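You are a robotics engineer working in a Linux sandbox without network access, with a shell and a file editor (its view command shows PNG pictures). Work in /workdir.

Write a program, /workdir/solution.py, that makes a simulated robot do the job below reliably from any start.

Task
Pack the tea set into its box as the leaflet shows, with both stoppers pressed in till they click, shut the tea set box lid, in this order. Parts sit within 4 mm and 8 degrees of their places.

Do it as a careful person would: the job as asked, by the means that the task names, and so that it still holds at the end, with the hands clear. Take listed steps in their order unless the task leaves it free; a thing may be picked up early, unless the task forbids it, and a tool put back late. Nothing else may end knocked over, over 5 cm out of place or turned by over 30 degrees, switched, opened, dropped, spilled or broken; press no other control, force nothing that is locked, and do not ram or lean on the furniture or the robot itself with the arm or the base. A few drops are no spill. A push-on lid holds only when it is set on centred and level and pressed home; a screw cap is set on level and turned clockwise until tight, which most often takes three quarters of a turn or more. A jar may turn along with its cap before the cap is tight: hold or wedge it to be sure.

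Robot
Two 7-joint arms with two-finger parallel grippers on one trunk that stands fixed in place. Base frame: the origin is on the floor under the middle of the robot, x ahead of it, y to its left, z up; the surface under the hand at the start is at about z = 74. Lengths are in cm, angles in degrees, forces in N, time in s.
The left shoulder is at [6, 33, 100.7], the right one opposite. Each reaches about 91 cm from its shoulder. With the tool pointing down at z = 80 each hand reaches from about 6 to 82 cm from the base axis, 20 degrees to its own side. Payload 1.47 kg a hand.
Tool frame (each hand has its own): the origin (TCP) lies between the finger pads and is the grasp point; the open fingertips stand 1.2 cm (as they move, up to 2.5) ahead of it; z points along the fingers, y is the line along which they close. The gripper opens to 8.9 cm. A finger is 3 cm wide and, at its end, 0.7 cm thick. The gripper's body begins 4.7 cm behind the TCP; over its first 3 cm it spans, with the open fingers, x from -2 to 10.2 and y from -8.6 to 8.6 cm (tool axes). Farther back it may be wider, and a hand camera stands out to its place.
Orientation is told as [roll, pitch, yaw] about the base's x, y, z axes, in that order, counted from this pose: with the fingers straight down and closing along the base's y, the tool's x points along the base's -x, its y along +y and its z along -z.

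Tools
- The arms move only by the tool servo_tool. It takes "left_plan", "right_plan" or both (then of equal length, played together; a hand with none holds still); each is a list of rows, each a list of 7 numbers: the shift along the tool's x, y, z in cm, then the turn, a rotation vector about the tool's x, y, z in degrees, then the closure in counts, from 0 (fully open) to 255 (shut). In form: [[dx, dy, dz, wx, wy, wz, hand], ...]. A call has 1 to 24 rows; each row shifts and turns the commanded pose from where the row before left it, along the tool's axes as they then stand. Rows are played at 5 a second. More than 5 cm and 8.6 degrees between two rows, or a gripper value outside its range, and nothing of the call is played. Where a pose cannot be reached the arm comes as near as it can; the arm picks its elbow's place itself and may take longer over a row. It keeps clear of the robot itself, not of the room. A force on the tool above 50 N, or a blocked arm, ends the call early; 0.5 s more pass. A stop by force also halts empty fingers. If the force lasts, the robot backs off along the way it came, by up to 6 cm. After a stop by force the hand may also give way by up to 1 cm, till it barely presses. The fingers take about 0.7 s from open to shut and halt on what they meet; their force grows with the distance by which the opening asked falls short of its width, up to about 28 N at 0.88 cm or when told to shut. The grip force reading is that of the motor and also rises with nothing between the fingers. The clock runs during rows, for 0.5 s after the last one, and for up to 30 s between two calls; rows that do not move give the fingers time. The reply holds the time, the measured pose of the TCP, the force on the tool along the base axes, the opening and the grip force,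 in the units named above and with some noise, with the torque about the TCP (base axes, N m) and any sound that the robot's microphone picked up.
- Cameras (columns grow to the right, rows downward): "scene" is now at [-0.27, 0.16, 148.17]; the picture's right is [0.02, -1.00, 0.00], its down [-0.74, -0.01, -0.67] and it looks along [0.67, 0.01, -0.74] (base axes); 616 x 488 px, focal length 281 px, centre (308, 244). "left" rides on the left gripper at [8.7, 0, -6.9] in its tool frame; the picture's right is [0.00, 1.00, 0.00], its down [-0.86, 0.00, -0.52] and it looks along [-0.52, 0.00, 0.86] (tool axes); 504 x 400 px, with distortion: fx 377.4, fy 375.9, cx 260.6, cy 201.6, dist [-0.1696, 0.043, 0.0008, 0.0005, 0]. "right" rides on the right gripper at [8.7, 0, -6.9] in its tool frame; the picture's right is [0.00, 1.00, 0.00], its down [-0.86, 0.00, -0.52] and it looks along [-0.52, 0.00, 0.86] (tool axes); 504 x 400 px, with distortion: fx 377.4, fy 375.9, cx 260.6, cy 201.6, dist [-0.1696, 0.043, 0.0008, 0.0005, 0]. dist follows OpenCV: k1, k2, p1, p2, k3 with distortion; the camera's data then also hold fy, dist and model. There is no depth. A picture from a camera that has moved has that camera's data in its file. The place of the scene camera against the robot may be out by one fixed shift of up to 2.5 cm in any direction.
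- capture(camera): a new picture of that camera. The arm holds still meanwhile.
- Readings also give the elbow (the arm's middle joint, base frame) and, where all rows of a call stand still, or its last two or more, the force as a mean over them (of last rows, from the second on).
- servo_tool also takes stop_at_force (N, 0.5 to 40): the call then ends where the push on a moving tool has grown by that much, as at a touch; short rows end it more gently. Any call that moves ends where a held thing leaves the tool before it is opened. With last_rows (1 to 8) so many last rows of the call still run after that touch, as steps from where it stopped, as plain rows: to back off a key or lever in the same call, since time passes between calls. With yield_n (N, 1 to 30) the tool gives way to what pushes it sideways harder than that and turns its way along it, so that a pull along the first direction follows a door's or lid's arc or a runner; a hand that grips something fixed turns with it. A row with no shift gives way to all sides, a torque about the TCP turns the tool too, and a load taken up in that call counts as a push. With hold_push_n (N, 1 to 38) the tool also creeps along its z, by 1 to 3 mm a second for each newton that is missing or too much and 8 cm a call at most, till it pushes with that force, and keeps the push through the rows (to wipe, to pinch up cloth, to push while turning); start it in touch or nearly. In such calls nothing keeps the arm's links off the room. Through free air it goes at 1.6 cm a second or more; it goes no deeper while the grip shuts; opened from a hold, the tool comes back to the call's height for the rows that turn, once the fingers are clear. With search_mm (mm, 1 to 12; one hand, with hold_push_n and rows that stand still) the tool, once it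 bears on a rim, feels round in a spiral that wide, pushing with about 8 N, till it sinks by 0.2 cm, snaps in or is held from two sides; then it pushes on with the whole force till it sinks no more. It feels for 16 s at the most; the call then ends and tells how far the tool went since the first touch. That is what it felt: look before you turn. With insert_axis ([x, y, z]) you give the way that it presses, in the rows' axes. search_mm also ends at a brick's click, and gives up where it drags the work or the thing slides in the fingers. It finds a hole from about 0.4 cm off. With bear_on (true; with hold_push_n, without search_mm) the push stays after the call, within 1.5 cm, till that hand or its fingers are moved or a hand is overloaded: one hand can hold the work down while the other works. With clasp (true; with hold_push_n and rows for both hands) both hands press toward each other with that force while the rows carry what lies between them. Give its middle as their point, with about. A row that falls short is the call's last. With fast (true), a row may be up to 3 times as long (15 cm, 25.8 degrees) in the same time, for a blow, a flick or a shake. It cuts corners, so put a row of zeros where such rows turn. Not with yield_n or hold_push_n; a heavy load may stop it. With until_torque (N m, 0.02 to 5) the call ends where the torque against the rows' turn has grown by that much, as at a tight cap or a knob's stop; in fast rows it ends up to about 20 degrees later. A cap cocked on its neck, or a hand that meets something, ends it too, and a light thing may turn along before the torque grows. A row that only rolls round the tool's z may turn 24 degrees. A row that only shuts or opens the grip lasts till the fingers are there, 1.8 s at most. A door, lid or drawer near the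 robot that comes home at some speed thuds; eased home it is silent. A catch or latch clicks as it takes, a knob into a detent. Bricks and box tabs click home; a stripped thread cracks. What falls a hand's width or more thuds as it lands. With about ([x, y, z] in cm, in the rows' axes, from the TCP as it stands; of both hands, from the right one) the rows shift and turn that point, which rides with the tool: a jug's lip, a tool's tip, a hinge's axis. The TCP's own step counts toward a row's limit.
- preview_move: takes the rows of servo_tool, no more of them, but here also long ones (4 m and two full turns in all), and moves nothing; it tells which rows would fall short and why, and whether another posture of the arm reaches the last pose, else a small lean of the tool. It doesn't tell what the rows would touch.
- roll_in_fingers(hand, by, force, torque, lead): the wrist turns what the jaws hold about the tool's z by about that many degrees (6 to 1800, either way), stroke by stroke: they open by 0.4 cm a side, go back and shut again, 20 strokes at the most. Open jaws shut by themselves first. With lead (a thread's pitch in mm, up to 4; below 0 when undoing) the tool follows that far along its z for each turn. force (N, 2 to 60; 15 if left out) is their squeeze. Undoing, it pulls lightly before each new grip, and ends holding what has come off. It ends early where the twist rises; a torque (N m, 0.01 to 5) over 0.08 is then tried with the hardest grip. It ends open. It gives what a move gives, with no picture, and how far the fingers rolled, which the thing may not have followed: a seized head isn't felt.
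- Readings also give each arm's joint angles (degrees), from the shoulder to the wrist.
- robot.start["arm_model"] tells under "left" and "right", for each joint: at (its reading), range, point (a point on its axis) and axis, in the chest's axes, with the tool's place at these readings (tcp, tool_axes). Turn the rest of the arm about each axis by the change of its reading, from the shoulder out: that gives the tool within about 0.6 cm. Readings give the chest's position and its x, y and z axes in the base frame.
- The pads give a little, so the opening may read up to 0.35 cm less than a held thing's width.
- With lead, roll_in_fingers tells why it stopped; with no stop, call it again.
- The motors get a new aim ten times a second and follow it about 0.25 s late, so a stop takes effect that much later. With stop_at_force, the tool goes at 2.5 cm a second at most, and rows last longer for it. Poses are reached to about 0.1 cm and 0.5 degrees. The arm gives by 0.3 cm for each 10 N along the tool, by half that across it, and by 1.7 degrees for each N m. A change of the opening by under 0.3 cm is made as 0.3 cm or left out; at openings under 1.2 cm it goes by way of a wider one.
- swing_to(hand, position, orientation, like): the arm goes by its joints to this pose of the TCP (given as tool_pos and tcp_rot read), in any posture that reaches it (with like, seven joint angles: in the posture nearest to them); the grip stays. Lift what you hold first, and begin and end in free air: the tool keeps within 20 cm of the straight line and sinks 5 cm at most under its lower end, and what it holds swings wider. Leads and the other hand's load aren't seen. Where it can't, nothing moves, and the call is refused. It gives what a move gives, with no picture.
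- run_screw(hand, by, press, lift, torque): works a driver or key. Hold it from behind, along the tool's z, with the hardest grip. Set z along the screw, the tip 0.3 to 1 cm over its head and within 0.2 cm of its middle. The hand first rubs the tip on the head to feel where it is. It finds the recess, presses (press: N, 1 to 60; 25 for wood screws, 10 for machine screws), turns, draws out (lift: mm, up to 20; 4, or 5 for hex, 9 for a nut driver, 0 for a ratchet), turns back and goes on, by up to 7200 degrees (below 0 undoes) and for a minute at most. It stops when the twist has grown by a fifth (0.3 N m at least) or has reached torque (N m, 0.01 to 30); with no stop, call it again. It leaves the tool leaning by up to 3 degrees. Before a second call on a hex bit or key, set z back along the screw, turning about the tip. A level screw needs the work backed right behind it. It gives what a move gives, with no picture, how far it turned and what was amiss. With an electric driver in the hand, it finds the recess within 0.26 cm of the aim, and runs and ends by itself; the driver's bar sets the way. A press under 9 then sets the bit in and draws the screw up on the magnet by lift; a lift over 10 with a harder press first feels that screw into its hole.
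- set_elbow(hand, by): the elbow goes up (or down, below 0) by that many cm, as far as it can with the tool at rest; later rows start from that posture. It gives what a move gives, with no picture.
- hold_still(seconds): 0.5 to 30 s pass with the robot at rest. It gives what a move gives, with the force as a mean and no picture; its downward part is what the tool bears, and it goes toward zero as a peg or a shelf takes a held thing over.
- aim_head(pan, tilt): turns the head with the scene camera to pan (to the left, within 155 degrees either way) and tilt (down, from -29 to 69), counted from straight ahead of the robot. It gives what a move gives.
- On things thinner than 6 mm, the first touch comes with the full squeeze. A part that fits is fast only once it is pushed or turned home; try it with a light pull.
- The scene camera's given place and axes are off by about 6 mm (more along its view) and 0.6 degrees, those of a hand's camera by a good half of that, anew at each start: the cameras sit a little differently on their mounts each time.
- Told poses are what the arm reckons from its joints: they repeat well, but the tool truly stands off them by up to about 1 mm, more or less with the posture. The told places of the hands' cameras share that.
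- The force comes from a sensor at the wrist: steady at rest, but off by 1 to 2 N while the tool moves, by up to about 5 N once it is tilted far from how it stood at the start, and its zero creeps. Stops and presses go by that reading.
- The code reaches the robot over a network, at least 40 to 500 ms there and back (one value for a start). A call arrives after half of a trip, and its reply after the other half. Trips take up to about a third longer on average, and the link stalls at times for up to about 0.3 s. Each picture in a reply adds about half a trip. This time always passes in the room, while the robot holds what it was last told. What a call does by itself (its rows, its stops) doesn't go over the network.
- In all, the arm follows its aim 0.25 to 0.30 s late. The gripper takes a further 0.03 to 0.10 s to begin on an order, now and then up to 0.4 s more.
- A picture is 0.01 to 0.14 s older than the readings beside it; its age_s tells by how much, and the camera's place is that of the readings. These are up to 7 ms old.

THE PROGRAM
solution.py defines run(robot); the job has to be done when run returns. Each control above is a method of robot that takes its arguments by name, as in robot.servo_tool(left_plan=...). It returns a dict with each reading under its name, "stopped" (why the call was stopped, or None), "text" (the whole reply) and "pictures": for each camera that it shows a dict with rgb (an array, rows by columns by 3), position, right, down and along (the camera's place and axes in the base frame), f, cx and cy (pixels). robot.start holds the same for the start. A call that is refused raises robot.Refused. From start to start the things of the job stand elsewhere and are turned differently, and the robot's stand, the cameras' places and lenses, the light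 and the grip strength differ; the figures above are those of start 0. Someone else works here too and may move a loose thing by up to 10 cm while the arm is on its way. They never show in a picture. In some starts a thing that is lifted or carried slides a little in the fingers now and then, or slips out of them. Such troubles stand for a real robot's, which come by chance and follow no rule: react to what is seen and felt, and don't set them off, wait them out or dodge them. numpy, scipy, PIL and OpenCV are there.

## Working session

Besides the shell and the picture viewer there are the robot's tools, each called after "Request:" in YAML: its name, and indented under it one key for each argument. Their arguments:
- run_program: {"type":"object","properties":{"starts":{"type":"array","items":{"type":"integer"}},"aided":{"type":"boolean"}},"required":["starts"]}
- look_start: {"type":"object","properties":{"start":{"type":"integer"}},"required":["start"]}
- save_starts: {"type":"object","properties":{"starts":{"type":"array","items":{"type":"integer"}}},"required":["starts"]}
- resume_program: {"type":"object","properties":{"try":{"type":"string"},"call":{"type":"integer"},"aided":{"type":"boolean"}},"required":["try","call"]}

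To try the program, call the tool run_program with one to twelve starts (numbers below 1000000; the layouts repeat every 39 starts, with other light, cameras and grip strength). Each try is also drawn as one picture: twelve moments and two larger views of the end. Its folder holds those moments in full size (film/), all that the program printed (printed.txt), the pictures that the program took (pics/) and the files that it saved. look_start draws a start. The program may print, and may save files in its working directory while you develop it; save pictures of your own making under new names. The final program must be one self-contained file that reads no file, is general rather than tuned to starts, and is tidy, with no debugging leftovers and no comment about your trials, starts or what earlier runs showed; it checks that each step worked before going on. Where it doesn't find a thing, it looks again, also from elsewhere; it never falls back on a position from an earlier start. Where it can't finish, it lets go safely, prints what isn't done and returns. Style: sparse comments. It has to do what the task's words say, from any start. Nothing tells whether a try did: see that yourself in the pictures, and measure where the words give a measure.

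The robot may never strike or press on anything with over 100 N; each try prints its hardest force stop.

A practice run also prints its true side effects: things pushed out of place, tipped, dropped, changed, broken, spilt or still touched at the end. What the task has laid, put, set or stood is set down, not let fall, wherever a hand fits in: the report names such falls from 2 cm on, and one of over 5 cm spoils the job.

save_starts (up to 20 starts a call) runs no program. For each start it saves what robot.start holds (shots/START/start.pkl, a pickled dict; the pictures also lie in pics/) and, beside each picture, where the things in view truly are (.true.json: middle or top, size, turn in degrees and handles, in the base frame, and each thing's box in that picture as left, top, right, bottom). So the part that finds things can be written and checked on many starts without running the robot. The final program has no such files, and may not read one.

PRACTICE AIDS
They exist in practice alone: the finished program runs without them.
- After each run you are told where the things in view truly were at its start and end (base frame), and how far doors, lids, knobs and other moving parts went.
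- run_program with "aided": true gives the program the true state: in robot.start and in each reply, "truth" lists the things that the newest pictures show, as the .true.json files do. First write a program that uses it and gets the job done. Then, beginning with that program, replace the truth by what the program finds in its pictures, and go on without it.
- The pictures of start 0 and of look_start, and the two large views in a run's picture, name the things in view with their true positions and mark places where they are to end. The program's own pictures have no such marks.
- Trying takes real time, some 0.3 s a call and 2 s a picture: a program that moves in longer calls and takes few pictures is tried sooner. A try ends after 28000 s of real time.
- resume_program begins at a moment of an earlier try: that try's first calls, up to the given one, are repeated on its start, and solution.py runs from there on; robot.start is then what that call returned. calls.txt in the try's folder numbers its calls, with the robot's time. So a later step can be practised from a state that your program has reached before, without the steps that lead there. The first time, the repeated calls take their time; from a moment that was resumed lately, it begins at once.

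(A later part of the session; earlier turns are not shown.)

```bash
cd /workdir; cat src/a_models.py src/b_arm.py
```

```text
"""Pack the tea set into its box as the leaflet shows, then shut the lid.

Units are cm, degrees and N. A tool state is (x, y, z, heading, tilt): the TCP, the compass
direction of the hand's camera side, and how far the fingers swing up toward that side.
"""
import copy
import itertools
from collections import Counter
from contextlib import contextmanager, suppress
from dataclasses import dataclass, field, replace

import cv2
import numpy as np
from scipy import ndimage
from scipy.optimize import minimize
from scipy.sparse.csgraph import dijkstra
from scipy.spatial.transform import Rotation

TABLE, TABLE_DEPTH = 74.0, 70.0
UP = np.array([0.0, 0.0, 1.0])
DOWN = np.diag([-1.0, 1.0, -1.0])
SIDES = {'left': 1, 'right': -1}
OPEN, HOVER = 8.88, 4.0
SQUEEZE, LEEWAY = 1.0, 1.2      # by how much the fingers shut past a part's width, and open beyond it


class Mishap(Exception):
    """A step did not work out."""


# ---------------------------------------------------------------- geometry

def sin(a):
    return np.sin(np.radians(a))


def cos(a):
    return np.cos(np.radians(a))


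def wrap(a, period=360):
    return (a + period / 2) % period - period / 2


def bearing(v):
    return np.degrees(np.arctan2(v[..., 1], v[..., 0]))


def norm(v):
    return np.linalg.norm(v, axis=-1)


def grid(*axes):
    return np.stack(np.meshgrid(*axes, indexing='ij'), -1).reshape(-1, len(axes)).astype(float)


def frame(position=(0, 0, 0), turn=(0, 0, 0)):
    """4x4 transform from a position and a rotation vector, or a turn about z."""
    T = np.eye(4)
    T[:3, 3] = position
    T[:3, :3] = cv2.Rodrigues(np.radians(UP * turn if np.isscalar(turn) else np.array(turn, float)))[0]
    return T


def apply(T, points):
    return np.asarray(points, float) @ np.swapaxes(T[..., :3, :3], -1, -2) + (
        T[:3, 3] if T.ndim == 2 else T[:, None, :3, 3])


def inverse(T):
    return np.linalg.inv(T)


def twist(T):
    return np.r_[T[:3, 3], Rotation.from_matrix(T[:3, :3]).as_rotvec(degrees=True)]


def yaw_of(T):
    return float(bearing(T[:2, 0]))


def lean_of(T):
    return float(np.degrees(np.arccos(np.clip(T[2, 2], -1, 1))))


def tool_frame(state):
    state = np.asarray(state, float)
    ch, sh, ct, st = cos(state[..., 3]), sin(state[..., 3]), cos(state[..., 4]), sin(state[..., 4])
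    T = np.zeros(state.shape[:-1] + (4, 4))
    T[..., :3, 0] = np.stack([ch * ct, sh * ct, st], -1)
    T[..., :3, 1] = np.stack([sh, -ch, 0 * sh], -1)
    T[..., :3, 2] = np.stack([ch * st, sh * st, -ct], -1)
    T[..., :3, 3] = state[..., :3]
    T[..., 3, 3] = 1
    return T


def shifted(state, by):
    out = np.array(state, float)
    out[..., :3] += by
    return out


def backed_off(state, distance):
    return shifted(state, -distance * tool_frame(state)[..., :3, 2])


def between(a, b, step, turn):
    """States after a up to b, no farther apart than step and turn."""
    d = np.subtract(b, a)
    n = int(np.ceil(max(norm(d[:3]) / step, norm(d[3:]) / turn, 1e-6)))
    return a + np.arange(1, n + 1)[:, None] / n * d


def circle(r, z, n=32, centre=(0, 0)):
    a = np.arange(n) * 360 / n
    return np.c_[centre[0] + r * cos(a), centre[1] + r * sin(a), np.full(n, z)]


def outline(corners, step=None, closed=True):
    """Edge samples (point, tangent) along a polygon whose inside lies to its left."""
    corners = np.array(corners, float)
    if step is None:
        tangent = np.roll(corners, -1, 0) - np.roll(corners, 1, 0) if closed else np.gradient(corners, axis=0)
        return np.stack([corners, tangent / norm(tangent)[:, None]], 1)
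    ends = zip(corners, np.roll(corners, -1, 0) if closed else corners[1:])
    return np.array([(a + (b - a) * (i + 0.5) / n, (b - a) / norm(b - a)) for a, b in ends
                     for n in [int(np.ceil(norm(b - a) / step))] for i in range(n)])


def rectangle(x0, x1, y0, y1, z):
    return np.array([(x0, y0, z), (x1, y0, z), (x1, y1, z), (x0, y1, z)], float)


def cuboid(T, x, y, z):
    """A convex solid as six planes (normal, offset)."""
    normals = np.r_[T[:3, :3].T, -T[:3, :3].T]
    return np.c_[normals, normals @ T[:3, 3] + [x[1], y[1], z[1], -x[0], -y[0], -z[0]]]


# ---------------------------------------------------------------- the things

# Ranges of hue, saturation and brightness (in logs of the channels' ratios), counted from the table's.
ANY = (-999, 999)
GLARE, MIRRORED_BOX = (ANY, (0, 0.13), (0.15, 9)), ((110, 190), (0.1, 0.7), (-1.3, -0.45))
COLOURS = {
    'celadon': [((0, 56), (0.1, 0.4), ANY)],
    'orange': [((124, 152), (0.42, 1.4), ANY)],
    'clay': [((143, 167), (0.14, 0.45), (-1.3, -0.1))],
    'bamboo': [((110, 128), (0.33, 0.78), ANY)],
    'white': [((70, 140), (0.035, 0.17), (-0.25, 9)), GLARE],
    'black': [(ANY, (0, 0.13), (-9, -0.25)), MIRRORED_BOX],
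    'gloss': [(ANY, (0, 0.3), (-1.25, -0.3)), MIRRORED_BOX],
    'glare': [GLARE],
    'mesh': [(ANY, (0, 0.11), (-0.5, 9))],
    'leaf': [((50, 115), (0.15, 0.7), ANY), GLARE],
    'shade': [(ANY, ANY, (-9, -0.2))],
    'hollow': [(ANY, (0, 0.15), (-9, -0.85))],
}
NO_EDGES = np.zeros((0, 2, 3))


@dataclass(eq=False)
class Kind:
    name: str
    colour: str
    profile: list               # (radius, height) from the foot up
    width: float                # between the pads
    tips: float                 # height of the fingertips over the foot
    contact: float              # height at which the pads bear
    heart: tuple                # (radius, height, colour) of a telling patch on top
    rings: list = ()            # (radius, height) of edges inside the silhouette
    marks: np.ndarray = None    # edges that show how it is turned
    period: int = 0             # turn after which it looks the same, 0 if round
    askew: dict = None          # the cost of each allowed heading of the grip against its x axis
    lobes: list = ()            # (x, radius, foot, top) of what stands out from the body
    cloud: np.ndarray = None
    tubes: list = ()

    def __post_init__(self):
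        self.r, self.z = np.array(self.profile, float).T
        self.radius, self.height = self.r.max(), self.z.max()
        self.askew = self.askew or dict.fromkeys(range(0, 360, 15), 0)
        self.round, self.belly = self.cloud is None, self.z[self.r == self.radius].max()
        self.body = np.vstack([circle(r, z, 56) for r, z in self.profile]) if self.round else self.cloud
        # The upright walls of the black glaze mirror the table, so only what lies above them shows.
        self.cloud = self.body[self.body[:, 2] >= self.belly * (self.colour == 'black')]
        self.patch = ('hollow', self.height) if self.heart[2] == 'hollow' else (self.colour, self.cloud[:, 2].mean())
        self.inner = np.concatenate([NO_EDGES] + [outline(circle(r, z)) for r, z in self.rings])
        self.marks = NO_EDGES if self.marks is None else self.marks
        self.columns = np.array([(0, self.radius, 0, self.height), *self.lobes])
        self.hull = np.vstack([circle(r, z, 8, (x, 0)) for x, r, *ends in self.columns for z in ends] + [(0, 0, 0)])
        self.extent = np.abs(self.hull[:, 0]).max()


def pot_tubes():
    """Middle line and radius of the handle and of the spout."""
    a = np.linspace(60, 275, 24)
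    handle = np.c_[-4.1 + 1.23 * cos(a), 0 * a, 2.88 + 1.32 * sin(a), 0 * a + 0.42]
    return [handle, np.linspace((3.45, 0, 3.75, 0.78), (3.95, 0, 4.45, 0.36), 5)]


def pitcher_marks():
    """The outer and the inner edge of the rim, with the lip."""
    a = np.arange(-180, 180, 4)
    lip = np.exp(-(a / 18)**2)
    return np.r_[outline(np.c_[-(2.6 + 0.51 * lip) * cos(a), -(2.6 + 0.51 * lip) * sin(a), 0 * a + 5.15]),
                 outline(np.c_[-2.25 * cos(a), -2.25 * sin(a), 5.11 - 0.79 * lip][::-1])]


def pet_marks():
    corners = [(1.42, 0, 2.7), (0.8, 0.46, 2.75), (0.54, 0.54, 2.75), (0.46, 0.8, 2.75)]
    return outline(np.vstack([apply(frame(turn=a), corners) for a in range(0, 360, 90)]), 0.3)


def caddy(colour):
    return Kind(f'{colour} caddy', colour, [(2.0, 0), (2.67, 0.67), (2.77, 1.0), (2.77, 3.3), (2.73, 3.56),
                                            (2.0, 4.5), (2.0, 5.0)], 5.45, 2.7, 3.1,
                (1.3, 5.0, 'hollow' if colour == 'black' else 'shade'), [(1.66, 5.0)])


def stopper(colour):
    return Kind(f'{colour} stopper', colour, [(1.3, 0), (1.55, 0.8), (2.05, 0.82), (2.05, 1.97), (1.98, 2.05),
                                              (1.0, 2.2)], 4.05, 1.05, 1.7,
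                (1.0, 2.2, 'gloss' if colour == 'black' else 'glare'))


SIDEWAYS = {a + b: 1.2 * (abs(b) > 30) for a in (0, 180) for b in (-45, -30, 0, 30, 45)}
POT = Kind('pot', 'celadon', [(1.9, 0), (2.95, 0.57), (3.53, 1.59), (3.65, 2.5), (3.45, 3.33), (3.06, 4.0),
                              (2.14, 4.76)], 7.2, 2.3, 2.55, (1.3, 4.54, 'shade'), [(1.7, 4.54)],
           outline(circle(0.21, 4.55, 10, (4.04, 0))), 360, SIDEWAYS, [(-4.75, 1.0, 1.2, 4.6), (3.4, 1.0, 2.0, 4.8)],
           tubes=pot_tubes())
PITCHER = Kind('pitcher', 'celadon', [(2.04, 0), (2.86, 0.97), (2.91, 1.25), (2.91, 2.53), (2.5, 4.2), (2.61, 5.1),
                                      (2.5, 5.25)], 5.2, 4.2, 4.9, (1.5, 5.07, 'shade'), [(2.25, 5.07)],
               pitcher_marks(), 360, SIDEWAYS)
STRAINER = Kind('strainer', 'celadon', [(1.62, 0), (1.98, 0.95), (2.91, 1.14), (2.97, 2.3), (2.8, 2.43)],
                5.9, 1.2, 2.0, (0.9, 0.94, 'mesh'), [(1.67, 0.94)])
POT_LID = Kind('pot lid', 'celadon', [(1.45, 0), (1.6, 0.65), (2.01, 0.78), (2.02, 0.9), (1.7, 1.2), (0.4, 1.5),
                                      (0.56, 2.15), (0.38, 2.6), (0.1, 2.74)], 1.15, 1.6, 2.15, (1.4, 1.3, 'celadon'), (),
               outline(circle(0.16, 1.33, 8, (1.02, 0))), 360)
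CUP = Kind('cup', 'celadon', [(1.3, 0), (2.05, 0.67), (2.26, 1.15), (2.38, 2.4), (2.55, 2.8), (2.45, 2.94)],
           5.05, 1.95, 2.7, (1.0, 1.5, 'celadon'))
PET = Kind('tea pet', 'orange', [(1.36, 0), (1.84, 0.35), (2.0, 0.6), (2.03, 1.3), (1.95, 1.95), (1.83, 2.19),
                                 (1.1, 2.44)], 4.0, 1.05, 1.45, (0.55, 2.75, 'leaf'), (), pet_marks(), 90)
REST = Kind('lid rest', 'clay', [(1.57, 0), (1.66, 0.3), (1.68, 0.6), (1.4, 1.6), (1.58, 2.48), (1.52, 2.58)],
            3.1, 1.4, 2.3, (0.7, 2.6, 'clay'))
SCOOP = Kind('scoop', 'bamboo', [(1.5, 0), (1.5, 1.5)], 3.0, 0.65, 1.25, (0.8, 0.5, 'bamboo'),
             period=180, askew={0: 0, 180: 0}, lobes=[(x, 1.7, 0, 1.5) for x in (-4.4, -2.2, 2.2, 4.4)],
             cloud=np.array([(x, 1.5 * cos(a), 1.5 - 1.5 * sin(a)) for x in (-5.5, 5.5) for a in range(0, 181, 15)]))
WHITE_CADDY, BLACK_CADDY = caddy('white'), caddy('black')
STOPPERS = WHITE_STOPPER, BLACK_STOPPER = stopper('white'), stopper('black')
# Leans at which a part that has fallen may come to rest, besides upright and upside down.
SIDE_RESTS = {WHITE_CADDY: [90], BLACK_CADDY: [90], PITCHER: [96], REST: [92], PET: [98], POT_LID: [134],
              WHITE_STOPPER: [47, 90], BLACK_STOPPER: [47, 90]}
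FAINT = {BLACK_CADDY: 1.35, BLACK_STOPPER: 1.12, POT: 1.15}    # makes up for edges that hardly show

# The box: origin on the table under its middle, y toward the hinge.
HALF_X, HALF_Y, RIM, FOAM = 18.2, 11.2, 3.7, 3.38
LID_DEPTH, TAB, TAB_WIDTH = 4.5, (0, 23.55, 0.3), 3.2
LID_OPEN, LID_POISED = 108, 78.3      # angles at which the lid stands by itself
LEAFLET = np.array([(-21, -9.65, 0), (21, -9.65, 0), (21, 5.7, 26.5), (-21, 5.7, 26.5)])     # its printed face


@dataclass(eq=False)
class Seat:
    kind: Kind
    at: tuple                   # of the part's foot, in the box or on its host
    radius: float = 0           # of the pocket
    host: Kind = None


SEATS = [Seat(WHITE_CADDY, (13.7, 6, 0.8), 2.865), Seat(BLACK_CADDY, (-13.7, 6, 0.8), 2.865),
         Seat(PITCHER, (6.1, 6, 0.8), 3.03), Seat(POT, (-3, 6, 0.8), 3.785),
         Seat(WHITE_STOPPER, (0, 0, 4.2), host=WHITE_CADDY), Seat(BLACK_STOPPER, (0, 0, 4.2), host=BLACK_CADDY),
         Seat(STRAINER, (0, 0, 4.2), host=PITCHER), Seat(POT_LID, (0, 0, 3.85), host=POT),
         Seat(REST, (12, -0.9, 2.2), 1.82), Seat(SCOOP, (0.5, -1.3, 2.8)), Seat(PET, (-12, -0.9, 2.2), 2.16),
         *[Seat(CUP, (5.85 * (i - 2.5), -7.1, 1.9), 2.48) for i in range(6)]]
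KINDS = list(dict.fromkeys(seat.kind for seat in SEATS))


def box_edges():
    pockets = np.concatenate([outline(circle(s.radius, FOAM, 40, s.at)) for s in SEATS if s.radius])
    slot = (np.abs(pockets[:, 0, 0] + 3) < 4) & (np.abs(pockets[:, 0, 1] - 6) < 1.5)
    return np.r_[pockets[~slot], outline(rectangle(-5.14, 6.14, -2.94, 0.34, FOAM), 0.4),
                 outline([(-6.9, 7.05, FOAM), (-9.1, 7.05, FOAM), (-9.1, 4.95, FOAM), (-6.9, 4.95, FOAM)], 0.4, False)]


BOX_EDGES = box_edges()
WALL_EDGES = outline(rectangle(0.4 - HALF_X, HALF_X - 0.4, 0.4 - HALF_Y, HALF_Y - 0.4, FOAM)[::-1], 1.0)


def lid_frame(box, angle):
    """Origin on the hinge, y away from it along the lid, z out through the lid's top."""
    return box @ frame((0, HALF_Y, RIM), (-angle, 0, 0)) @ frame(turn=180)


@dataclass(eq=False)
class Part:
    kind: Kind
    pose: np.ndarray
    votes: dict = field(default_factory=dict)
    trust: float = 0            # how sure it is that it stands there
    weight: float = 0           # how well its place was seen
    turn_weight: float = 0      # how well its turn was seen
    seat: Seat = None

    @property
    def sure(self):
        return self.trust > 0.5 or self.seat is not None

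    @property
    def at(self):
        return self.pose[:3, 3]

    @property
    def toppled(self):
        return lean_of(self.pose) > 12

    @property
    def width(self):
        return 2 * self.kind.radius if self.toppled else self.kind.width

    @property
    def gape(self):
        return min(self.width + LEEWAY, OPEN)

    def columns(self):
        """The room that it takes up, as upright cylinders (middle of the top, radius)."""
        if not self.toppled:
            return [(apply(self.pose, (x, 0, top)), r) for x, r, _, top in self.kind.columns]
        points = apply(self.pose, self.kind.body)
        top = np.r_[points[:, :2].mean(0), points[:, 2].max()]
        return [(top, norm((points - top)[:, :2]).max())]


# ---------------------------------------------------------------- the arms

CAMERA = np.array([[0, -0.856, -0.517, 8.7], [1, 0, 0, 0], [0, -0.517, 0.856, -6.9], [0, 0, 0, 1]])


def tip_ahead(opening):
    return float(np.interp(opening, [0, 1.88, 3.68, 5.4, 7.2, OPEN], [2.45, 2.52, 2.45, 2.21, 1.8, 1.21]))


def finger_balls(opening):
    """Balls (x, y, z, radius) that fill both fingers, in the tool frame."""
    y, tip = opening / 2, tip_ahead(opening)
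    elbow = np.array([np.interp(opening, [0, 3.7, OPEN], [4.0, 5.6, 7.4]), tip - 7.6])
    knuckle = np.array([y + 1.2, tip - 4.7])
    balls = [(x, y + 0.35, tip - h, 0.38) for x in (-1.25, 0, 1.25) for h in (0.35, 1.3, 2.4, 3.6)]
    balls += [(x, y + 0.85, tip - h, 0.42) for x in (-0.5, 0.5) for h in (1.25, 2.2, 3.2)]
    balls += [(x, *knuckle, 1.0) for x in (-0.6, 0.6)]
    balls += [(0, *(knuckle + elbow) / 2, 1.5), (0, *elbow, 1.7)]
    return np.r_[balls, np.multiply(balls, [1, -1, 1, 1])]


BODY_BALLS = np.array([(0.2, y, -7.2, 3.1) for y in (-2.6, 0, 2.6)] +
                      [(0, y, z, 4.0) for y in (-1.4, 1.4) for z in (-10.5, -13.5)] +
                      [(0, 0, z, 4.9) for z in (-17, -21, -25)] +
                      [(-4.6, 0, -9.3, 2.4), (-4.6, 0, -11.2, 2.4), (9.2, 0, -8.5, 2.5), (6.3, 0, -10.5, 1.6)])


class Chain:
    """Kinematics of one arm, solved for the posture with the elbow up."""

    def __init__(self, start, side):
        model = start['arm_model'][side]
        chest = frame(start['chest position'])
        chest[:3, :3] = np.transpose(start['chest axes'])
        self.rest, self.range = np.radians(model['at']), np.radians(model['range'])
        self.points = apply(chest, model['point'])
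        self.axes = np.array(model['axis']) @ chest[:3, :3].T
        self.axes /= norm(self.axes)[:, None]
        self.cross = np.array([np.cross(np.eye(3), a) for a in self.axes])
        self.tcp = apply(chest, model['tcp'])
        self.tool = Rotation.from_matrix(chest[:3, :3] @ np.transpose(model['tool_axes'])).as_matrix()
        self.shoulder = self.points[0]

    def forward(self, q):
        turn = (q - self.rest)[..., None, None]
        steps = np.eye(3) + np.sin(turn) * self.cross + (1 - np.cos(turn)) * (self.cross @ self.cross)
        R, t = np.tile(np.eye(3), (len(q), 1, 1)), np.zeros((len(q), 3))
        points, axes = np.empty((2, len(q), 7, 3))
        for i in range(7):
            points[:, i], axes[:, i] = R @ self.points[i] + t, R @ self.axes[i]
            R = R @ steps[:, i]
            t = points[:, i] - R @ self.points[i]
        return R @ self.tcp + t, R @ self.tool, points, axes

    def azimuth(self, states):
        wrist = backed_off(states, 24.7)[..., :3] - self.shoulder
        return np.degrees(np.arctan2(wrist[..., 1], np.maximum(wrist[..., 0], 3)))

    def unwound(self, states):
        """The same states, with the heading that the last joint can reach without a full turn."""
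        states, azimuth = np.array(states, float), self.azimuth(states)
        states[..., 3] = azimuth + wrap(states[..., 3] - azimuth)
        return states

    def guess(self, states, T):
        upper, fore, offset = 29.77, 35.12, 7.6
        azimuth = self.azimuth(states)
        wrist = T[:, :3, 3] - 24.7 * T[:, :3, 2] - self.shoulder
        lean = np.arctan2(T[:, 0, 2] * cos(azimuth) + T[:, 1, 2] * sin(azimuth), -T[:, 2, 2])
        out, up = norm(wrist[:, :2]) - offset * np.cos(lean), wrist[:, 2] - offset * np.sin(lean)
        d = np.clip(np.hypot(out, up), 14, 64)
        q = np.zeros((len(T), 7))
        q[:, 0] = np.radians(azimuth) * self.axes[0, 2]
        q[:, 1] = np.arctan2(out, up) - np.arccos((upper**2 + d**2 - fore**2) / (2 * upper * d)) - 0.177
        q[:, 3] = np.pi + 0.4 - np.arccos((upper**2 + fore**2 - d**2) / (2 * upper * fore))
        q[:, 5] = np.pi - lean - q[:, 1] - q[:, 3]
        q[:, 6] = np.radians(azimuth - states[:, 3]) * np.sign(self.axes[6] @ self.tool[:, 2])
        return q

    def solve(self, states):
        """Joint angles for the states, and whether each is well within the arm's range."""
        T = tool_frame(states)
        q = self.guess(states, T)
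        for _ in range(10):
            tcp, R, points, axes = self.forward(q)
            error = np.c_[(T[:, :3, 3] - tcp) / 30,
                          Rotation.from_matrix(T[:, :3, :3] @ R.transpose(0, 2, 1)).as_rotvec()]
            if np.abs(error).max() < 1e-3:
                break
            J = np.concatenate([np.cross(axes, tcp[:, None] - points) / 30, axes], 2)
            J[:, 2] = 0
            step = np.linalg.solve(J @ J.transpose(0, 2, 1) + 5e-4 * np.eye(7), J @ error[..., None])[..., 0]
            q += step * np.minimum(1, 0.5 / (np.abs(step).max(1, keepdims=True) + 1e-9))
        inside = (q > self.range[:, 0] + 0.12) & (q < self.range[:, 1] - 0.12)
        return q, (norm(error) < 0.005) & inside.all(1) & (q[:, 3] > 0.62) & (q[:, 5] > 0.2)

    def balls(self, q):
        """Balls along the upper arm, forearm and wrist."""
        points = self.forward(q)[2]
        share = np.linspace(0, 1, 8)[:, None]
        centres = np.concatenate([points[:, None, 1] + share[3:] * (points[:, None, 3] - points[:, None, 1]),
                                  points[:, None, 3] + share[1:] * (points[:, None, 5] - points[:, None, 3])], 1)
        return centres, np.full(centres.shape[1], 6.5)

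    def sweep(self, a, b):
        """Joint angles and tool poses on a swing from one (joints, pose) to another."""
        count = 2 + int(norm((b[0] - a[0]) * [70, 70, 50, 55, 30, 30, 14]) / 1.5)
        share = np.linspace(0, 1, count)[:, None]
        q = a[0] + share * (b[0] - a[0])
        tcp, R = self.forward(q)[:2]
        poses = np.tile(np.eye(4), (count, 1, 1))
        poses[:, :3, :3] = R
        poses[:, :3, 3] = tcp + (1 - share) * (a[1][:3, 3] - tcp[0]) + share * (b[1][:3, 3] - tcp[-1])
        return q, poses


class Arm:
    def __init__(self, robot, side):
        self.robot, self.side, self.reading = robot, side, robot.start
        self.chain = Chain(robot.start, side)
        self.home = np.array([28, 48 * SIDES[side], 112, 10 * SIDES[side], 10.0])
        self.aimed, self.opening, self.load, self.trail = self.pose, OPEN, None, []
        self.sounds = ''
        self.eye, self.balance, self.wide_view = np.zeros(6), np.zeros(2), None

    def read(self, name):
        return np.array(self.reading[f'{self.side}_{name}'], float)

    @property
    def pose(self):
        T = frame(self.read('tool_pos'))
        T[:3, :3] = Rotation.from_euler('xyz', self.read('tcp_rot'), degrees=True).as_matrix() @ DOWN
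        return T

    @property
    def state(self):
        T = self.pose
        return self.chain.unwound([*T[:3, 3], bearing(T[:2, 1]) + 90, np.degrees(np.arctan2(T[2, 0], -T[2, 2]))])

    @property
    def posture(self):
        return np.radians(self.read('joint angles')), self.pose

    def wrench(self, about):
        """The force on the tool, and its torque about a point in N cm."""
        force = self.read('wrist_force')
        return np.array([force, 100 * self.read('moment') + np.cross(self.pose[:3, 3] - about, force)])

    def posture_at(self, state):
        return self.chain.solve(state[None])[0][0], tool_frame(state)

    def balls(self, posture):
        """The room that the arm takes up."""
        links, radii = self.chain.balls(posture[0][None])
        hand = np.r_[BODY_BALLS, [(0, y, -2, 4) for y in (-2.5, 2.5)]]
        return np.r_[np.c_[links[0], radii + 1.5], np.c_[apply(posture[1], hand[:, :3]), hand[:, 3] + 1.5]]

    def swing(self, posture):
        """Move by the joints, or in rows along the same path. Gives the reason if the move was stopped."""
        joints, T = posture
        self.trail.append(self.state)
        try:
            self.reading = self.robot.swing_to(
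                hand=self.side, position=T[:3, 3].tolist(), like=np.degrees(joints).tolist(),
                orientation=Rotation.from_matrix(T[:3, :3] @ DOWN).as_euler('xyz', degrees=True).tolist())
        except self.robot.Refused:
            return self.follow(np.r_[self.chain.sweep(self.posture, posture)[1][1:], [T]])
        self.aimed = self.pose if self.reading['stopped'] else T
        return self.reading['stopped']

    def play(self, rows, **options):
        closure = float(np.clip(255 * (1 - self.opening / OPEN), 0, 255))
        plan = [[*map(float, row), closure] for row in rows]
        self.reading = self.robot.servo_tool(**{f'{self.side}_plan': plan}, **options)
        self.sounds += ''.join(line for line in self.reading['text'].splitlines() if line.startswith('heard'))
        if self.reading['stopped']:
            self.aimed = self.pose
        return self.reading['stopped']

    def follow(self, poses, **options):
        """Move through the poses. Gives the reason if the move was stopped."""
        for first in range(0, len(poses), 23):
            rows = []
            for goal in poses[first:first + 23]:
                row = twist(inverse(self.aimed) @ goal)
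                rows.append(row / max(1, norm(row[:3]) / 4.9, norm(row[3:]) / 8.5))
                self.aimed = self.aimed @ frame(rows[-1][:3], rows[-1][3:])
            if stopped := self.play(rows + [np.zeros(6)], **options):
                return stopped
            if norm(twist(inverse(self.aimed) @ self.pose) * [1, 1, 1, 0.2, 0.2, 0.2]) > 0.6:
                self.aimed = self.pose
        return None

    def line(self, goal, step=1.0, **options):
        return self.follow(tool_frame(between(self.state, self.chain.unwound(goal), step, 4)), **options)

    def align(self, goal):
        """Come to rest exactly at the goal."""
        for _ in range(2):
            if stopped := self.line(goal):
                return stopped
            if norm(twist(inverse(self.aimed) @ self.pose) * [1, 1, 1, 0.1, 0.1, 0.1]) < 0.13:
                break
            self.play(np.zeros((1, 6)))
            self.aimed = self.pose
        return None

    def grip(self, opening):
        if abs(opening - self.opening) > 0.01:
            self.opening = opening
            self.play(np.zeros((1, 6)))

    def let_go(self):
        self.grip(min(self.opening + SQUEEZE + LEEWAY, OPEN))
        self.load = None
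        self.line(shifted(self.state, UP * HOVER))

    def holds_load(self):
        return self.load is not None and self.read('opening') > self.opening + 0.3

    def look(self):
        view = View(self.robot.capture(camera=self.side)['pictures'][self.side], self.balance)
        view.mount(self.eye)
        balls = finger_balls(float(self.read('opening')))
        view.cover_balls(apply(self.pose, balls[:, :3]), balls[:, 3] + 0.15)
        return view
```

Request:
resume_program:
  try: "037_start48"
  call: 243
  aided: true

```text
start 48: the program ran to its end; ended at 475 s after 4 calls; force stops 0; side effects: none; picture: runs/039_start48/film.png
truly, at the start (base frame, cm): tea set box middle [57.5, 14.1, 75.8], turned -84.0 degrees; celadon pot middle [69.9, 49.6, 76.4], turned -159.0 degrees; celadon pot lid middle [48.7, 38.5, 75.4], turned 166.0 degrees; celadon pitcher middle [62.3, -10.3, 76.6], turned -85.0 degrees; celadon strainer middle [55.5, -34.0, 75.2], turned -69.0 degrees; small caddy middle [39.0, 30.7, 76.5], turned 64.0 degrees; small caddy middle [58.3, -18.5, 76.5], turned 2.0 degrees; celadon cup middle [40.2, 41.1, 75.5], turned 11.0 degrees; celadon cup middle [39.7, 21.0, 75.5], turned 81.0 degrees; celadon cup middle [79.5, 34.6, 75.5], turned -143.0 degrees; celadon cup middle [38.3, -6.0, 75.5], turned -56.0 degrees; celadon cup middle [53.7, -10.7, 75.5], turned 103.0 degrees; celadon cup middle [40.1, 7.9, 75.5], turned 90.0 degrees; clay tea pet middle [56.2, 43.4, 75.4], turned -117.0 degrees; clay lid rest middle [48.6, -18.4, 75.3], turned 151.0 degrees; bamboo scoop middle [70.3, -24.4, 74.7], turned 96.0 degrees
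truly, at the end (base frame, cm): tea set box middle [57.5, 14.1, 75.8], turned -84.0 degrees; celadon pot middle [63.5, 46.3, 76.4], turned -157.0 degrees; celadon pot lid middle [48.7, 38.5, 75.4], turned 166.0 degrees; celadon strainer middle [44.6, -2.9, 75.2], turned -103.0 degrees; small caddy middle [85.2, 49.7, 76.7], turned 120.0 degrees; small caddy middle [44.2, -24.8, 76.7], turned 180.0 degrees; celadon cup middle [40.2, 41.1, 75.5], turned 11.0 degrees; celadon cup middle [41.6, 14.3, 75.5], turned 61.0 degrees; celadon cup middle [38.3, -6.0, 75.5], turned -56.0 degrees; celadon cup middle [53.7, -10.7, 75.5], turned 103.0 degrees; celadon cup middle [49.7, 46.5, 75.5], turned -5.0 degrees; clay tea pet middle [37.7, 34.7, 75.9], turned 129.0 degrees; clay lid rest middle [48.6, -18.4, 75.3], turned 151.0 degrees; caddy stopper middle [60.0, 52.1, 76.0], turned -31.0 degrees; caddy stopper middle [46.5, -33.6, 75.1], turned -111.0 degrees; tea set box lid middle [75.3, 15.9, 87.3], turned to 108.0 degrees (shut 0.0, open 108.0)
truly, parts that move: tea set box lid turns from 0 (shut) to 108 (open) degrees: 108 at the start, 108 to 108 on the way, 108 at the end
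[4] Setback: the white caddy cannot be reached
[4] Setback: the white caddy cannot be reached
[4] Setback: the white caddy cannot be reached
[4] Setback: the white caddy cannot be reached
[4] Setback: the white caddy cannot be reached
[4] Setback: the white caddy cannot be reached
[4] Setback: the black caddy cannot be reached
[4] Setback: the black caddy cannot be reached
[4] Setback: the black caddy cannot be reached
[4] Setback: the black caddy cannot be reached
[4] Setback: the black caddy cannot be reached
[4] Setback: the black caddy cannot be reached
[4] Setback: the pitcher cannot be reached
[4] Setback: the pitcher cannot be reached
aborted
calls 4 pics 4 cpu 113
```

```bash
cd /workdir; cat src/c_vision.py
```

```text
# ---------------------------------------------------------------- seeing

class View:
    """One picture with its camera. tone holds two tints and the log of the brightness."""

    def __init__(self, picture, balance=(0, 0)):
        self.told = frame(picture['position'])
        self.told[:3, :3] = Rotation.from_matrix(
            np.transpose([picture['right'], picture['down'], picture['along']])).as_matrix()
        self.pose = self.told
        self.focal = np.array([picture['f'], picture.get('fy', picture['f'])])
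        self.centre = np.array([picture['cx'], picture['cy']]) - 0.5
        self.dist = np.array(picture.get('dist', np.zeros(5)), float)
        rgb = cv2.GaussianBlur(picture['rgb'].astype(np.float32), (0, 0), 0.8) + 10
        red, green, blue = np.log(rgb).transpose(2, 0, 1)
        self.tone = np.dstack([green - red - balance[0], green - blue - balance[1],
                               np.log(rgb.mean(2))]).astype(np.float32)
        self.size = np.array(red.shape[::-1])
        self.covered = np.zeros(red.shape, np.float32)
        self.solids = []

    def mount(self, eye):
        self.pose = self.told @ frame(eye[:3], eye[3:6])

    def but(self, **changes):
        other = copy.copy(self)
        other.__dict__.update(changes)
        return other

    @property
    def position(self):
        return self.pose[:3, 3]

    def depth(self, points):
        return (points - self.position) @ self.pose[:3, 2]

    def scale(self, points):
        return self.focal[0] / np.maximum(self.depth(points), 1)

    def project(self, points):
        local = (points - self.position) @ self.pose[:3, :3]
        xy = local[..., :2] / np.maximum(local[..., 2:], 0.5)
        r2 = np.minimum((xy**2).sum(-1, keepdims=True), 2)
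        k1, k2, p1, p2, k3 = self.dist
        skew = 2 * xy.prod(-1, keepdims=True) * [p1, p2] + (r2 + 2 * xy**2) * [p2, p1]
        return (xy * (1 + r2 * (k1 + r2 * (k2 + r2 * k3))) + skew) * self.focal + self.centre

    def point_at(self, pixels, z):
        xy = (np.reshape(pixels, (-1, 1, 2)) - self.centre) / self.focal
        xy = cv2.undistortPoints(xy, np.eye(3), self.dist)[:, 0]
        rays = np.c_[xy, np.ones(len(xy))] @ self.pose[:3, :3].T
        return self.position + rays * (z - self.position[2]) / np.minimum(rays[:, 2:], -0.05)

    def sample(self, pixels, image=None, outside=np.nan):
        image = self.tone if image is None else image
        flat = np.ascontiguousarray(pixels, np.float32).reshape(-1, 2)
        rows = np.resize(flat, (len(flat) // 256 + 1, 256, 2)).astype(np.float32)
        values = cv2.remap(image, rows, None, cv2.INTER_LINEAR, borderValue=(outside,) * 4)
        return values.reshape((-1,) + image.shape[2:])[:len(flat)].reshape(pixels.shape[:-1] + image.shape[2:])

    def cover_balls(self, centres, radii):
        near = self.depth(centres) > radii + 0.5
        for pixel, r in zip(self.project(centres[near]), radii[near] * self.scale(centres[near])):
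            cv2.circle(self.covered, tuple(pixel.astype(int).tolist()), int(r), 1, -1)

    def paint(self, points, image, value=1, grow=0):
        if self.depth(points).min() > 1:
            hull = cv2.convexHull(self.project(points).round().astype(np.int32))
            cv2.fillConvexPoly(image, hull, value)
            if grow:
                cv2.polylines(image, [hull], True, value, 2 * grow)

    def shows(self, points):
        return (self.sample(self.project(points), self.covered, 1) < 0.5) & in_sight(self.position, points, self.solids)


def in_sight(eye, points, solids):
    clear = np.ones(points.shape[:-1], bool)
    for planes in solids:
        start = points @ planes[:, :3].T - planes[:, 3]
        end = eye @ planes[:, :3].T - planes[:, 3]
        share = start / (start - end + 1e-9)
        enter = np.where(start > 0, np.where(end > 0, 2, share), 0).max(-1)
        leave = np.where(end > 0, share, 1).min(-1)
        clear &= enter >= leave
    return clear


def step_size(difference):
    return norm(difference * [2.5, 2.0, 1.0])


def silhouette(view, kind, pose, n=56):
    """Edge samples of the part's outline as this view sees it, in the part's frame."""
    cloud = kind.cloud if lean_of(pose) < 12 else kind.body
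    pixels = view.project(apply(pose, cloud))
    hull = cv2.convexHull(pixels.astype(np.float32), clockwise=True, returnPoints=False)[:, 0]
    hull = np.r_[hull, hull[0]]
    run = np.r_[0, np.cumsum(norm(np.diff(pixels[hull], axis=0)))]
    at = (np.arange(n) + 0.5) * run[-1] / n
    i = np.searchsorted(run, at) - 1
    a, b = cloud[hull[i]], cloud[hull[i + 1]]
    points = a + (b - a) * ((at - run[i]) / (run[i + 1] - run[i]))[:, None]
    real = norm(points[:, :2]) < np.interp(points[:, 2], kind.z, kind.r) + 0.05 if kind.round else (
        np.hypot(points[:, 1], points[:, 2] - 1.5) > 1.4)
    return np.stack([points, (b - a) / norm(b - a)[:, None]], 1)[real]


def on_screen(view, edges, pose):
    """Pixels and outward normals of edge samples, for one pose or a stack of them."""
    pixels = view.project(apply(pose, edges[:, 0]))
    along = view.project(apply(pose, edges[:, 0] + 0.01 * edges[:, 1])) - pixels
    return pixels, along[..., ::-1] * [-1, 1] / (norm(along)[..., None] + 1e-9)


def contrast(view, pixels, normals, reach):
    return np.nan_to_num(step_size(view.sample(pixels - reach * normals) - view.sample(pixels + reach * normals)))


def find_edges(view, edges, pose, span, brighter_outside=False):
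    """For each sample, where within span cm of it the picture has a step."""
    points = apply(pose, edges[:, 0])
    pixels, normals = on_screen(view, edges, pose)
    reach = max(2.0, span * float(np.median(view.scale(points))))
    offsets = np.arange(-np.ceil(2 * reach) - 3, np.ceil(2 * reach) + 4) / 2
    lines = view.sample(pixels[:, None] + normals[:, None] * offsets[:, None])
    change = lines[:, 4:] - lines[:, :-4]
    strength = np.nan_to_num(change[..., 2] if brighter_outside else step_size(change))
    offsets = offsets[2:-2]
    peak = (strength[:, 1:-1] >= strength[:, 2:]) & (strength[:, 1:-1] > strength[:, :-2])
    merit = peak * np.minimum(strength[:, 1:-1], 0.3) * np.exp(-0.7 * (offsets[1:-1] / reach)**2)
    best, rows = merit.argmax(1) + 1, np.arange(len(edges))
    before, top, after = (strength[rows, best + k] for k in (-1, 0, 1))
    offset = offsets[best] + 0.25 * (before - after) / np.minimum(before - 2 * top + after, -1e-6)
    shown = view.shows(points)
    found = shown & (merit.max(1) > 0) & (top > 0.04)
    return edges[found, 0], (pixels + normals * offset[:, None])[found], normals[found], shown.sum()


def misfit(view, pose, found):
    points, pixels, normals, _ = found
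    return ((view.project(apply(pose, points)) - pixels) * normals).sum(1)


def adjust(residuals, x, spread, softness):
    """Robust least squares; spread tells how far each unknown is expected to be from zero."""
    free = np.flatnonzero(spread)
    for _ in range(3):
        r = residuals(x)
        J = np.transpose([(residuals(x + 0.01 * np.eye(len(x))[i]) - r) / 0.01 for i in free])
        weighted = J.T / (1 + (r / softness)**2) / softness**2 / 4
        prior = np.asarray(spread, float)[free]**-2
        x = x.copy()
        x[free] -= np.linalg.solve(weighted @ J + np.diag(prior), weighted @ r + prior * x[free])
    return x


def fit(views, edges_at, pose, spread, spans, brighter_outside=False, axes=None):
    """Move a pose onto the pictures' edges. Gives the pose and the share of edges that agree.

    spread holds three shifts and three turns, in the frame of the given axes or that of the pose.
    """
    basis = pose if axes is None else axes
    offset = inverse(basis) @ pose

    def shift(x):
        return basis @ frame(x[:3], x[3:]) @ offset

    def residuals(x):
        return np.concatenate([misfit(view, shift(x), edges) for view, edges in zip(views, found)])

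    x = np.zeros(6)
    for span in spans:
        found = [find_edges(view, edges_at(view, shift(x)), shift(x), span, brighter_outside) for view in views]
        if sum(len(edges[0]) for edges in found) < 8:
            return pose, 0.0
        scale = float(views[-1].scale(shift(x)[:3, 3]))
        x = adjust(residuals, x, spread, max(0.5, 0.25 * span * scale))
    agreeing = (np.abs(residuals(x)) < max(0.9, 0.07 * scale)).sum()
    return shift(x), float(agreeing / max(sum(edges[3] for edges in found), 16))


def marks_of(view, kind, pose):
    """Edge samples that show how the part is turned, without those that this view hides."""
    eye, edges = apply(inverse(pose), view.position), [kind.marks]
    if kind is PITCHER:
        toward = eye - kind.marks[:, 0]
        return kind.marks[(np.cross(kind.marks[:, 1], UP) * toward).sum(1) < 0.12 * norm(toward)]
    if not kind.tubes:
        return kind.marks
    for tube, side in itertools.product(kind.tubes, (1, -1)):
        out = np.cross(np.gradient(tube[:, :3], axis=0), eye - tube[:, :3])
        edges.append(outline(tube[:, :3] + side * tube[:, 3:] * out / norm(out)[:, None], closed=False))
    edges = np.concatenate(edges)
    rays = edges[:, None, 0] + np.linspace(0, 8, 17)[:, None] * (eye - edges[:, None, 0]) / norm(eye)
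    return edges[(norm(rays[..., :2]) > np.interp(rays[..., 2], kind.z, kind.r, 0, 0)).all(1)]


def fit_part(view, kind, pose, spread, spans, marks=False, axes=None):
    def edges_at(_, T):
        return np.r_[silhouette(view, kind, T), kind.inner, marks_of(view, kind, T) if marks else NO_EDGES]
    return fit([view], edges_at, pose, spread, spans, axes=axes)


def crispness(view, pixels, normals, reach, full=0.1):
    """From 0 to 1, how much more the picture changes across each edge sample than along it."""
    across, along = (contrast(view, pixels, d, reach) for d in (normals, normals[..., ::-1] * [-1, 1]))
    return np.clip((across - along) / full, 0, 1)


def turn_of(view, kind, pose):
    """The pose turned so that the part's marks lie on edges, and how clear a match that is."""
    turns, reach = np.arange(0, kind.period, 2.0), max(1.2, 0.08 * float(view.scale(pose[:3, 3])))

    def match(turned):
        marks = marks_of(view, kind, turned)
        pixels, normals = on_screen(view, marks, turned)
        shown = view.shows(apply(turned, marks[:, 0]))
        if kind is POT_LID:
            around = np.sort(view.sample(pixels + 1.5 * reach * normals)[:, 2])
            return np.nan_to_num(around[1] - view.sample(pixels.mean(0))[2]) * shown.all()
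        return (crispness(view, pixels, normals, reach, 0.2) - 0.15) @ shown / 30

    score = ndimage.gaussian_filter1d([match(pose @ frame(turn=a)) for a in turns], 1, mode='wrap')
    best = score.argmax()
    rival = score[np.abs(wrap(turns - turns[best], kind.period)) > 20].max()
    pose = fit_part(view, kind, pose @ frame(turn=turns[best]), (0.1, 0.1, 0.05, 1, 1, 3), (0.15, 0.1), True)[0]
    return pose, float(score[best] - rival)


def coloured(tone, colour, table):
    """Which samples have this colour, given the brightness of the table around them."""
    measures = bearing(tone) % 360, norm(tone[..., :2]), tone[..., 2] - table
    return np.any([np.all([(low <= value) & (value < high) for value, (low, high) in zip(measures, ranges)], 0)
                   for ranges in COLOURS[colour]], 0)


def likeness(view, kind, pose):
    """How much the picture looks like this kind at this pose, and the share of its outline in view."""
    edges = silhouette(view, kind, pose)
    pixels, normals = on_screen(view, edges, pose)
    shown = view.shows(apply(pose, edges[:, 0]))
    if shown.sum() < 12:
        return 0.0, 0.0
    pixels, normals, scale = pixels[shown], normals[shown], float(view.scale(pose[:3, 3]))

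    def crisp(pixels, normals):
        return crispness(view, pixels, normals, max(1.5, 0.08 * scale)).mean()

    def around(*distances):
        return np.nan_to_num(view.sample(pixels[:, None] + normals[:, None] * np.c_[list(distances)] * scale), nan=4.0)

    inside, outside = around(-0.2, -0.4, -0.6), around(max(0.3, 3.5 / scale))
    table = np.percentile(around(1.0, 1.5)[..., 2], 65)
    heart = view.sample(view.project(apply(pose, circle(*kind.heart[:2], 16))))
    runs_on = coloured(outside, kind.colour, inside[..., 2].mean() + 0.4 if kind.colour == 'black' else table)
    sharp = crisp(pixels, normals)
    signs = np.array([sharp, crisp(*on_screen(view, kind.inner, pose)) if kind.rings else sharp,
                      coloured(inside, kind.colour, table).mean(), 1 - runs_on.mean(),
                      (norm(outside[..., :2]) < 0.1).mean(), coloured(heart, kind.heart[2], table).mean()])
    return float(np.prod((0.1 + 0.9 * signs)**[0.75, 0.15, 0.3, 0.6, 0.25, 0.35])), shown.mean()


def any_way_up(views, kind, point, level):
    """The pose near the point at which a fallen part best fits the views, and how well it does."""
    def sign(view, pose):
        edges, top = silhouette(view, kind, pose), apply(pose, circle(*kind.heart[:2], 16))
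        pixels, normals = on_screen(view, edges[view.shows(apply(pose, edges[:, 0]))], pose)
        scale = float(view.scale(point))
        if len(pixels) < 12:
            return 0.0
        table = np.percentile(np.nan_to_num(view.sample(pixels + 1.2 * scale * normals)[:, 2], nan=4.0), 65)
        facing = max((view.position - top[0]) @ pose[:3, 2] / norm(view.position - top[0]), 0)
        heart = coloured(view.sample(view.project(top)), kind.heart[2], table).mean()
        inside = coloured(view.sample(pixels - 0.4 * scale * normals), kind.colour, table).mean()
        return crispness(view, pixels, normals, max(1.5, 0.08 * scale)).mean() * inside**0.2 * (1 + facing * (heart - 0.5) / 2)

    fits = []
    for lean in [0, 180, *SIDE_RESTS.get(kind, [])] if level else range(0, 181, 45):
        for turn in range(0, 360, 360 if kind.round and lean in (0, 180) else 30):
            turned = frame(turn=turn) @ frame(turn=(0, lean, 0))
            body = apply(turned, kind.body)
            pose, agree = fit(views, lambda view, T: silhouette(view, kind, T),
                              frame(point - [*body.mean(0)[:2], body[:, 2].min()]) @ turned,
                              (1, 1, 0, 0, 0, 15) if level else (1, 1, 1, 15, 15, 15), (1.0, 0.6, 0.3, 0.15),
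                              axes=frame(point + 2 * UP))
            fits.append((pose, agree * np.mean([sign(view, pose) for view in views]) * (1.1 - lean_of(pose) / 900)))
    return max(fits, key=lambda one: one[1])


def blobs(view, floor=TABLE):
    """(kind, pose) for each patch of colour that could be a part standing at this height."""
    tone = cv2.GaussianBlur(view.tone, (0, 0), 1.2)
    scale = float(view.scale(view.point_at(view.centre, floor)[0]))
    shrink = max(1.0, scale / 2)
    small = cv2.resize(np.clip(40 * tone[..., 2], 0, 255).astype(np.uint8), None, fx=1 / shrink, fy=1 / shrink)
    table = cv2.resize(cv2.medianBlur(small, 29), tuple(view.size.tolist())) / 40
    found = []
    for colour in dict.fromkeys(kind.patch[0] for kind in KINDS):
        mask = coloured(tone, colour, table) & (view.covered == 0)
        mask = cv2.morphologyEx(mask.astype(np.uint8), cv2.MORPH_OPEN, np.ones((3, 3)))
        mask = cv2.morphologyEx(mask, cv2.MORPH_CLOSE, np.ones((int(0.4 * scale) | 1,) * 2))
        holes, count = ndimage.label(mask == 0)
        mask[(np.bincount(holes.ravel(), minlength=count + 1) < 22 * scale**2)[holes]] = 1
        depth = cv2.GaussianBlur(cv2.distanceTransform(np.pad(mask, 1), cv2.DIST_L2, 5)[1:-1, 1:-1], (0, 0), 1.5)
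        peaks = np.argwhere((depth == ndimage.maximum_filter(depth, int(2 * scale))) & (depth > 0.5 * scale)
                            & (depth < 6 * scale))
        labels, taken = ndimage.label(mask)[0], []
        for row, column in sorted(peaks.tolist(), key=lambda p: -depth[p[0], p[1]]):
            point, turn = view.point_at([column, row], floor + 1.8)[0], 0.0
            if colour == 'bamboo':
                patch = view.point_at(np.argwhere(labels == labels[row, column])[::5, ::-1], floor + 1)
                if len(patch) < 5 or norm(np.ptp(patch, axis=0)) > 18:
                    continue
                point, turn = patch.mean(0), bearing(np.linalg.eigh(np.cov(patch[:, :2].T))[1][:, 1])
            if view.shows(point[None])[0] and all(norm(point - other) > 2.0 for other in taken):
                taken.append(point)
                found += [(kind, frame([*view.point_at(view.project(point), floor + kind.patch[1])[0, :2], floor], turn))
                          for kind in KINDS if kind.patch[0] == colour]
    return found


def search(view, edges, pose, reach, width, turns=(0,), brighter_outside=False):
    """The pose on a grid around the given one whose edges lie on the strongest steps."""
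    shifts = np.arange(-reach, reach + 1e-6, 1.2 * width)
    poses = pose @ np.array([frame((x, y, 0), a) for x, y, a in grid(shifts, shifts, turns)])
    pixels, normals = on_screen(view, edges[view.shows(apply(pose, edges[:, 0]))], poses)
    normals = normals * max(2.0, width * float(view.scale(pose[:3, 3])))
    change = view.sample(pixels + normals) - view.sample(pixels - normals)
    score = np.clip(np.nan_to_num(change[..., 2] if brighter_outside else step_size(change)), -0.1, 0.3)
    return poses[score.sum(1).argmax()]


@dataclass
class Sighting:
    kind: Kind
    pose: np.ndarray
    score: float
    shown: float


def judge(view, guesses):
    """Sightings for those of the guesses (kind, pose on the table) that the picture bears out."""
    sightings = []
    for kind, pose in guesses:
        pose = search(view, np.r_[silhouette(view, kind, pose, 32), kind.inner[::2]], pose, 1.3, 0.16,
                      (0,) if kind.round else (-5, 0, 5))
        if likeness(view, kind, pose)[0] > 0.15:
            pose, agree = fit_part(view, kind, pose, (1, 1, 0, 0, 0, 0 if kind.round else 10), (0.3, 0.2, 0.15))
            score, shown = likeness(view, kind, pose)
            score *= np.sqrt(agree) * min(1, shown / 0.7) * FAINT.get(kind, 1)
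            if shown > 0.55 and score > 0.3:
                sightings.append(Sighting(kind, pose, score, shown))
    return sightings


def detect(view, sightings):
    """The sightings in one list for each thing, the likeliest first."""
    groups, taken = [], np.zeros(view.covered.shape, np.uint8)
    for one in sorted(sightings, key=lambda s: -s.score - 0.12 * s.kind.radius - 0.3 * (s.kind is BLACK_CADDY and s.score > 0.48)):
        rivals = [group for group in groups
                  if norm((group[0].pose - one.pose)[:2, 3]) < 0.85 * (group[0].kind.radius + one.kind.radius)]
        points = apply(one.pose, one.kind.cloud)
        if rivals:
            if all(other.kind is not one.kind for other in rivals[0]) and one.kind.colour == rivals[0][0].kind.colour:
                rivals[0].append(one)
        elif one.score > 0.42 and view.sample(view.project(points), taken, 0).mean() < 0.5:
            groups.append([one])
            view.paint(points, taken)
    return groups


def foam_edges(view, box):
    """The pockets and the foam's border, which a wall hides where the camera looks over it."""
    walls = WALL_EDGES.copy()
    toward = apply(inverse(box), view.position) - walls[:, 0]
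    walls[(toward * np.cross(walls[:, 1], UP)).sum(1) < 0, 0, 2] = RIM
    return np.r_[BOX_EDGES, walls]


def find_pockets(view, box, reach):
    """The box's pose from the pockets in its foam, and the share of their edges that agree."""
    box = search(view, BOX_EDGES[::3], box, reach, 0.35, (-2, 0, 2) if reach > 2 else (0,), True)
    return fit([view], lambda *_: BOX_EDGES, box, (1, 1, 0.6, 0, 0, 2), (0.8, 0.4, 0.2), True)


def follow_box(view, box):
    """The pose of a box that may have been nudged, and the share of its edges that agree."""
    def settle(start):
        return fit([view], foam_edges, start, (0.3, 0.3, 0.05, 0, 0, 0.3), (0.5, 0.25, 0.12), True)

    here = settle(box)
    if here[1] > 0.7:
        return here
    there = settle(search(view, foam_edges(view, box)[::2], box, 3.2, 0.3, range(-9, 10, 3), True))
    there = settle(search(view, foam_edges(view, there[0]), there[0], 0.4, 0.15, range(-2, 3), True))
    return there if there[1] > max(here[1] + 0.15, 0.6) else here


def fit_mount(views, boxes):
    """How the camera sits on its hand, and the box's pose, from where several views have the box."""
    found = [find_edges(view, BOX_EDGES, box, 0.15, True) for view, box in zip(views, boxes)]
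    start = frame([*boxes[-1][:2, 3], TABLE], yaw_of(boxes[-1]))

    def placed(x):
        for view in views:
            view.mount(x)
        return start @ frame((x[6], x[7], 0), x[8])

    def residuals(x):
        box = placed(x)
        return np.concatenate([misfit(view, box, edges) for view, edges in zip(views, found)])

    x = np.zeros(9)
    for softness in (30, 5, 1, 0.6):
        x = adjust(residuals, x, np.array([0.3, 0.3, 0.6, 0.3, 0.3, 0.3, 2, 2, 2]) * max(1, softness / 2), softness)
    return x[:6], placed(x)
```

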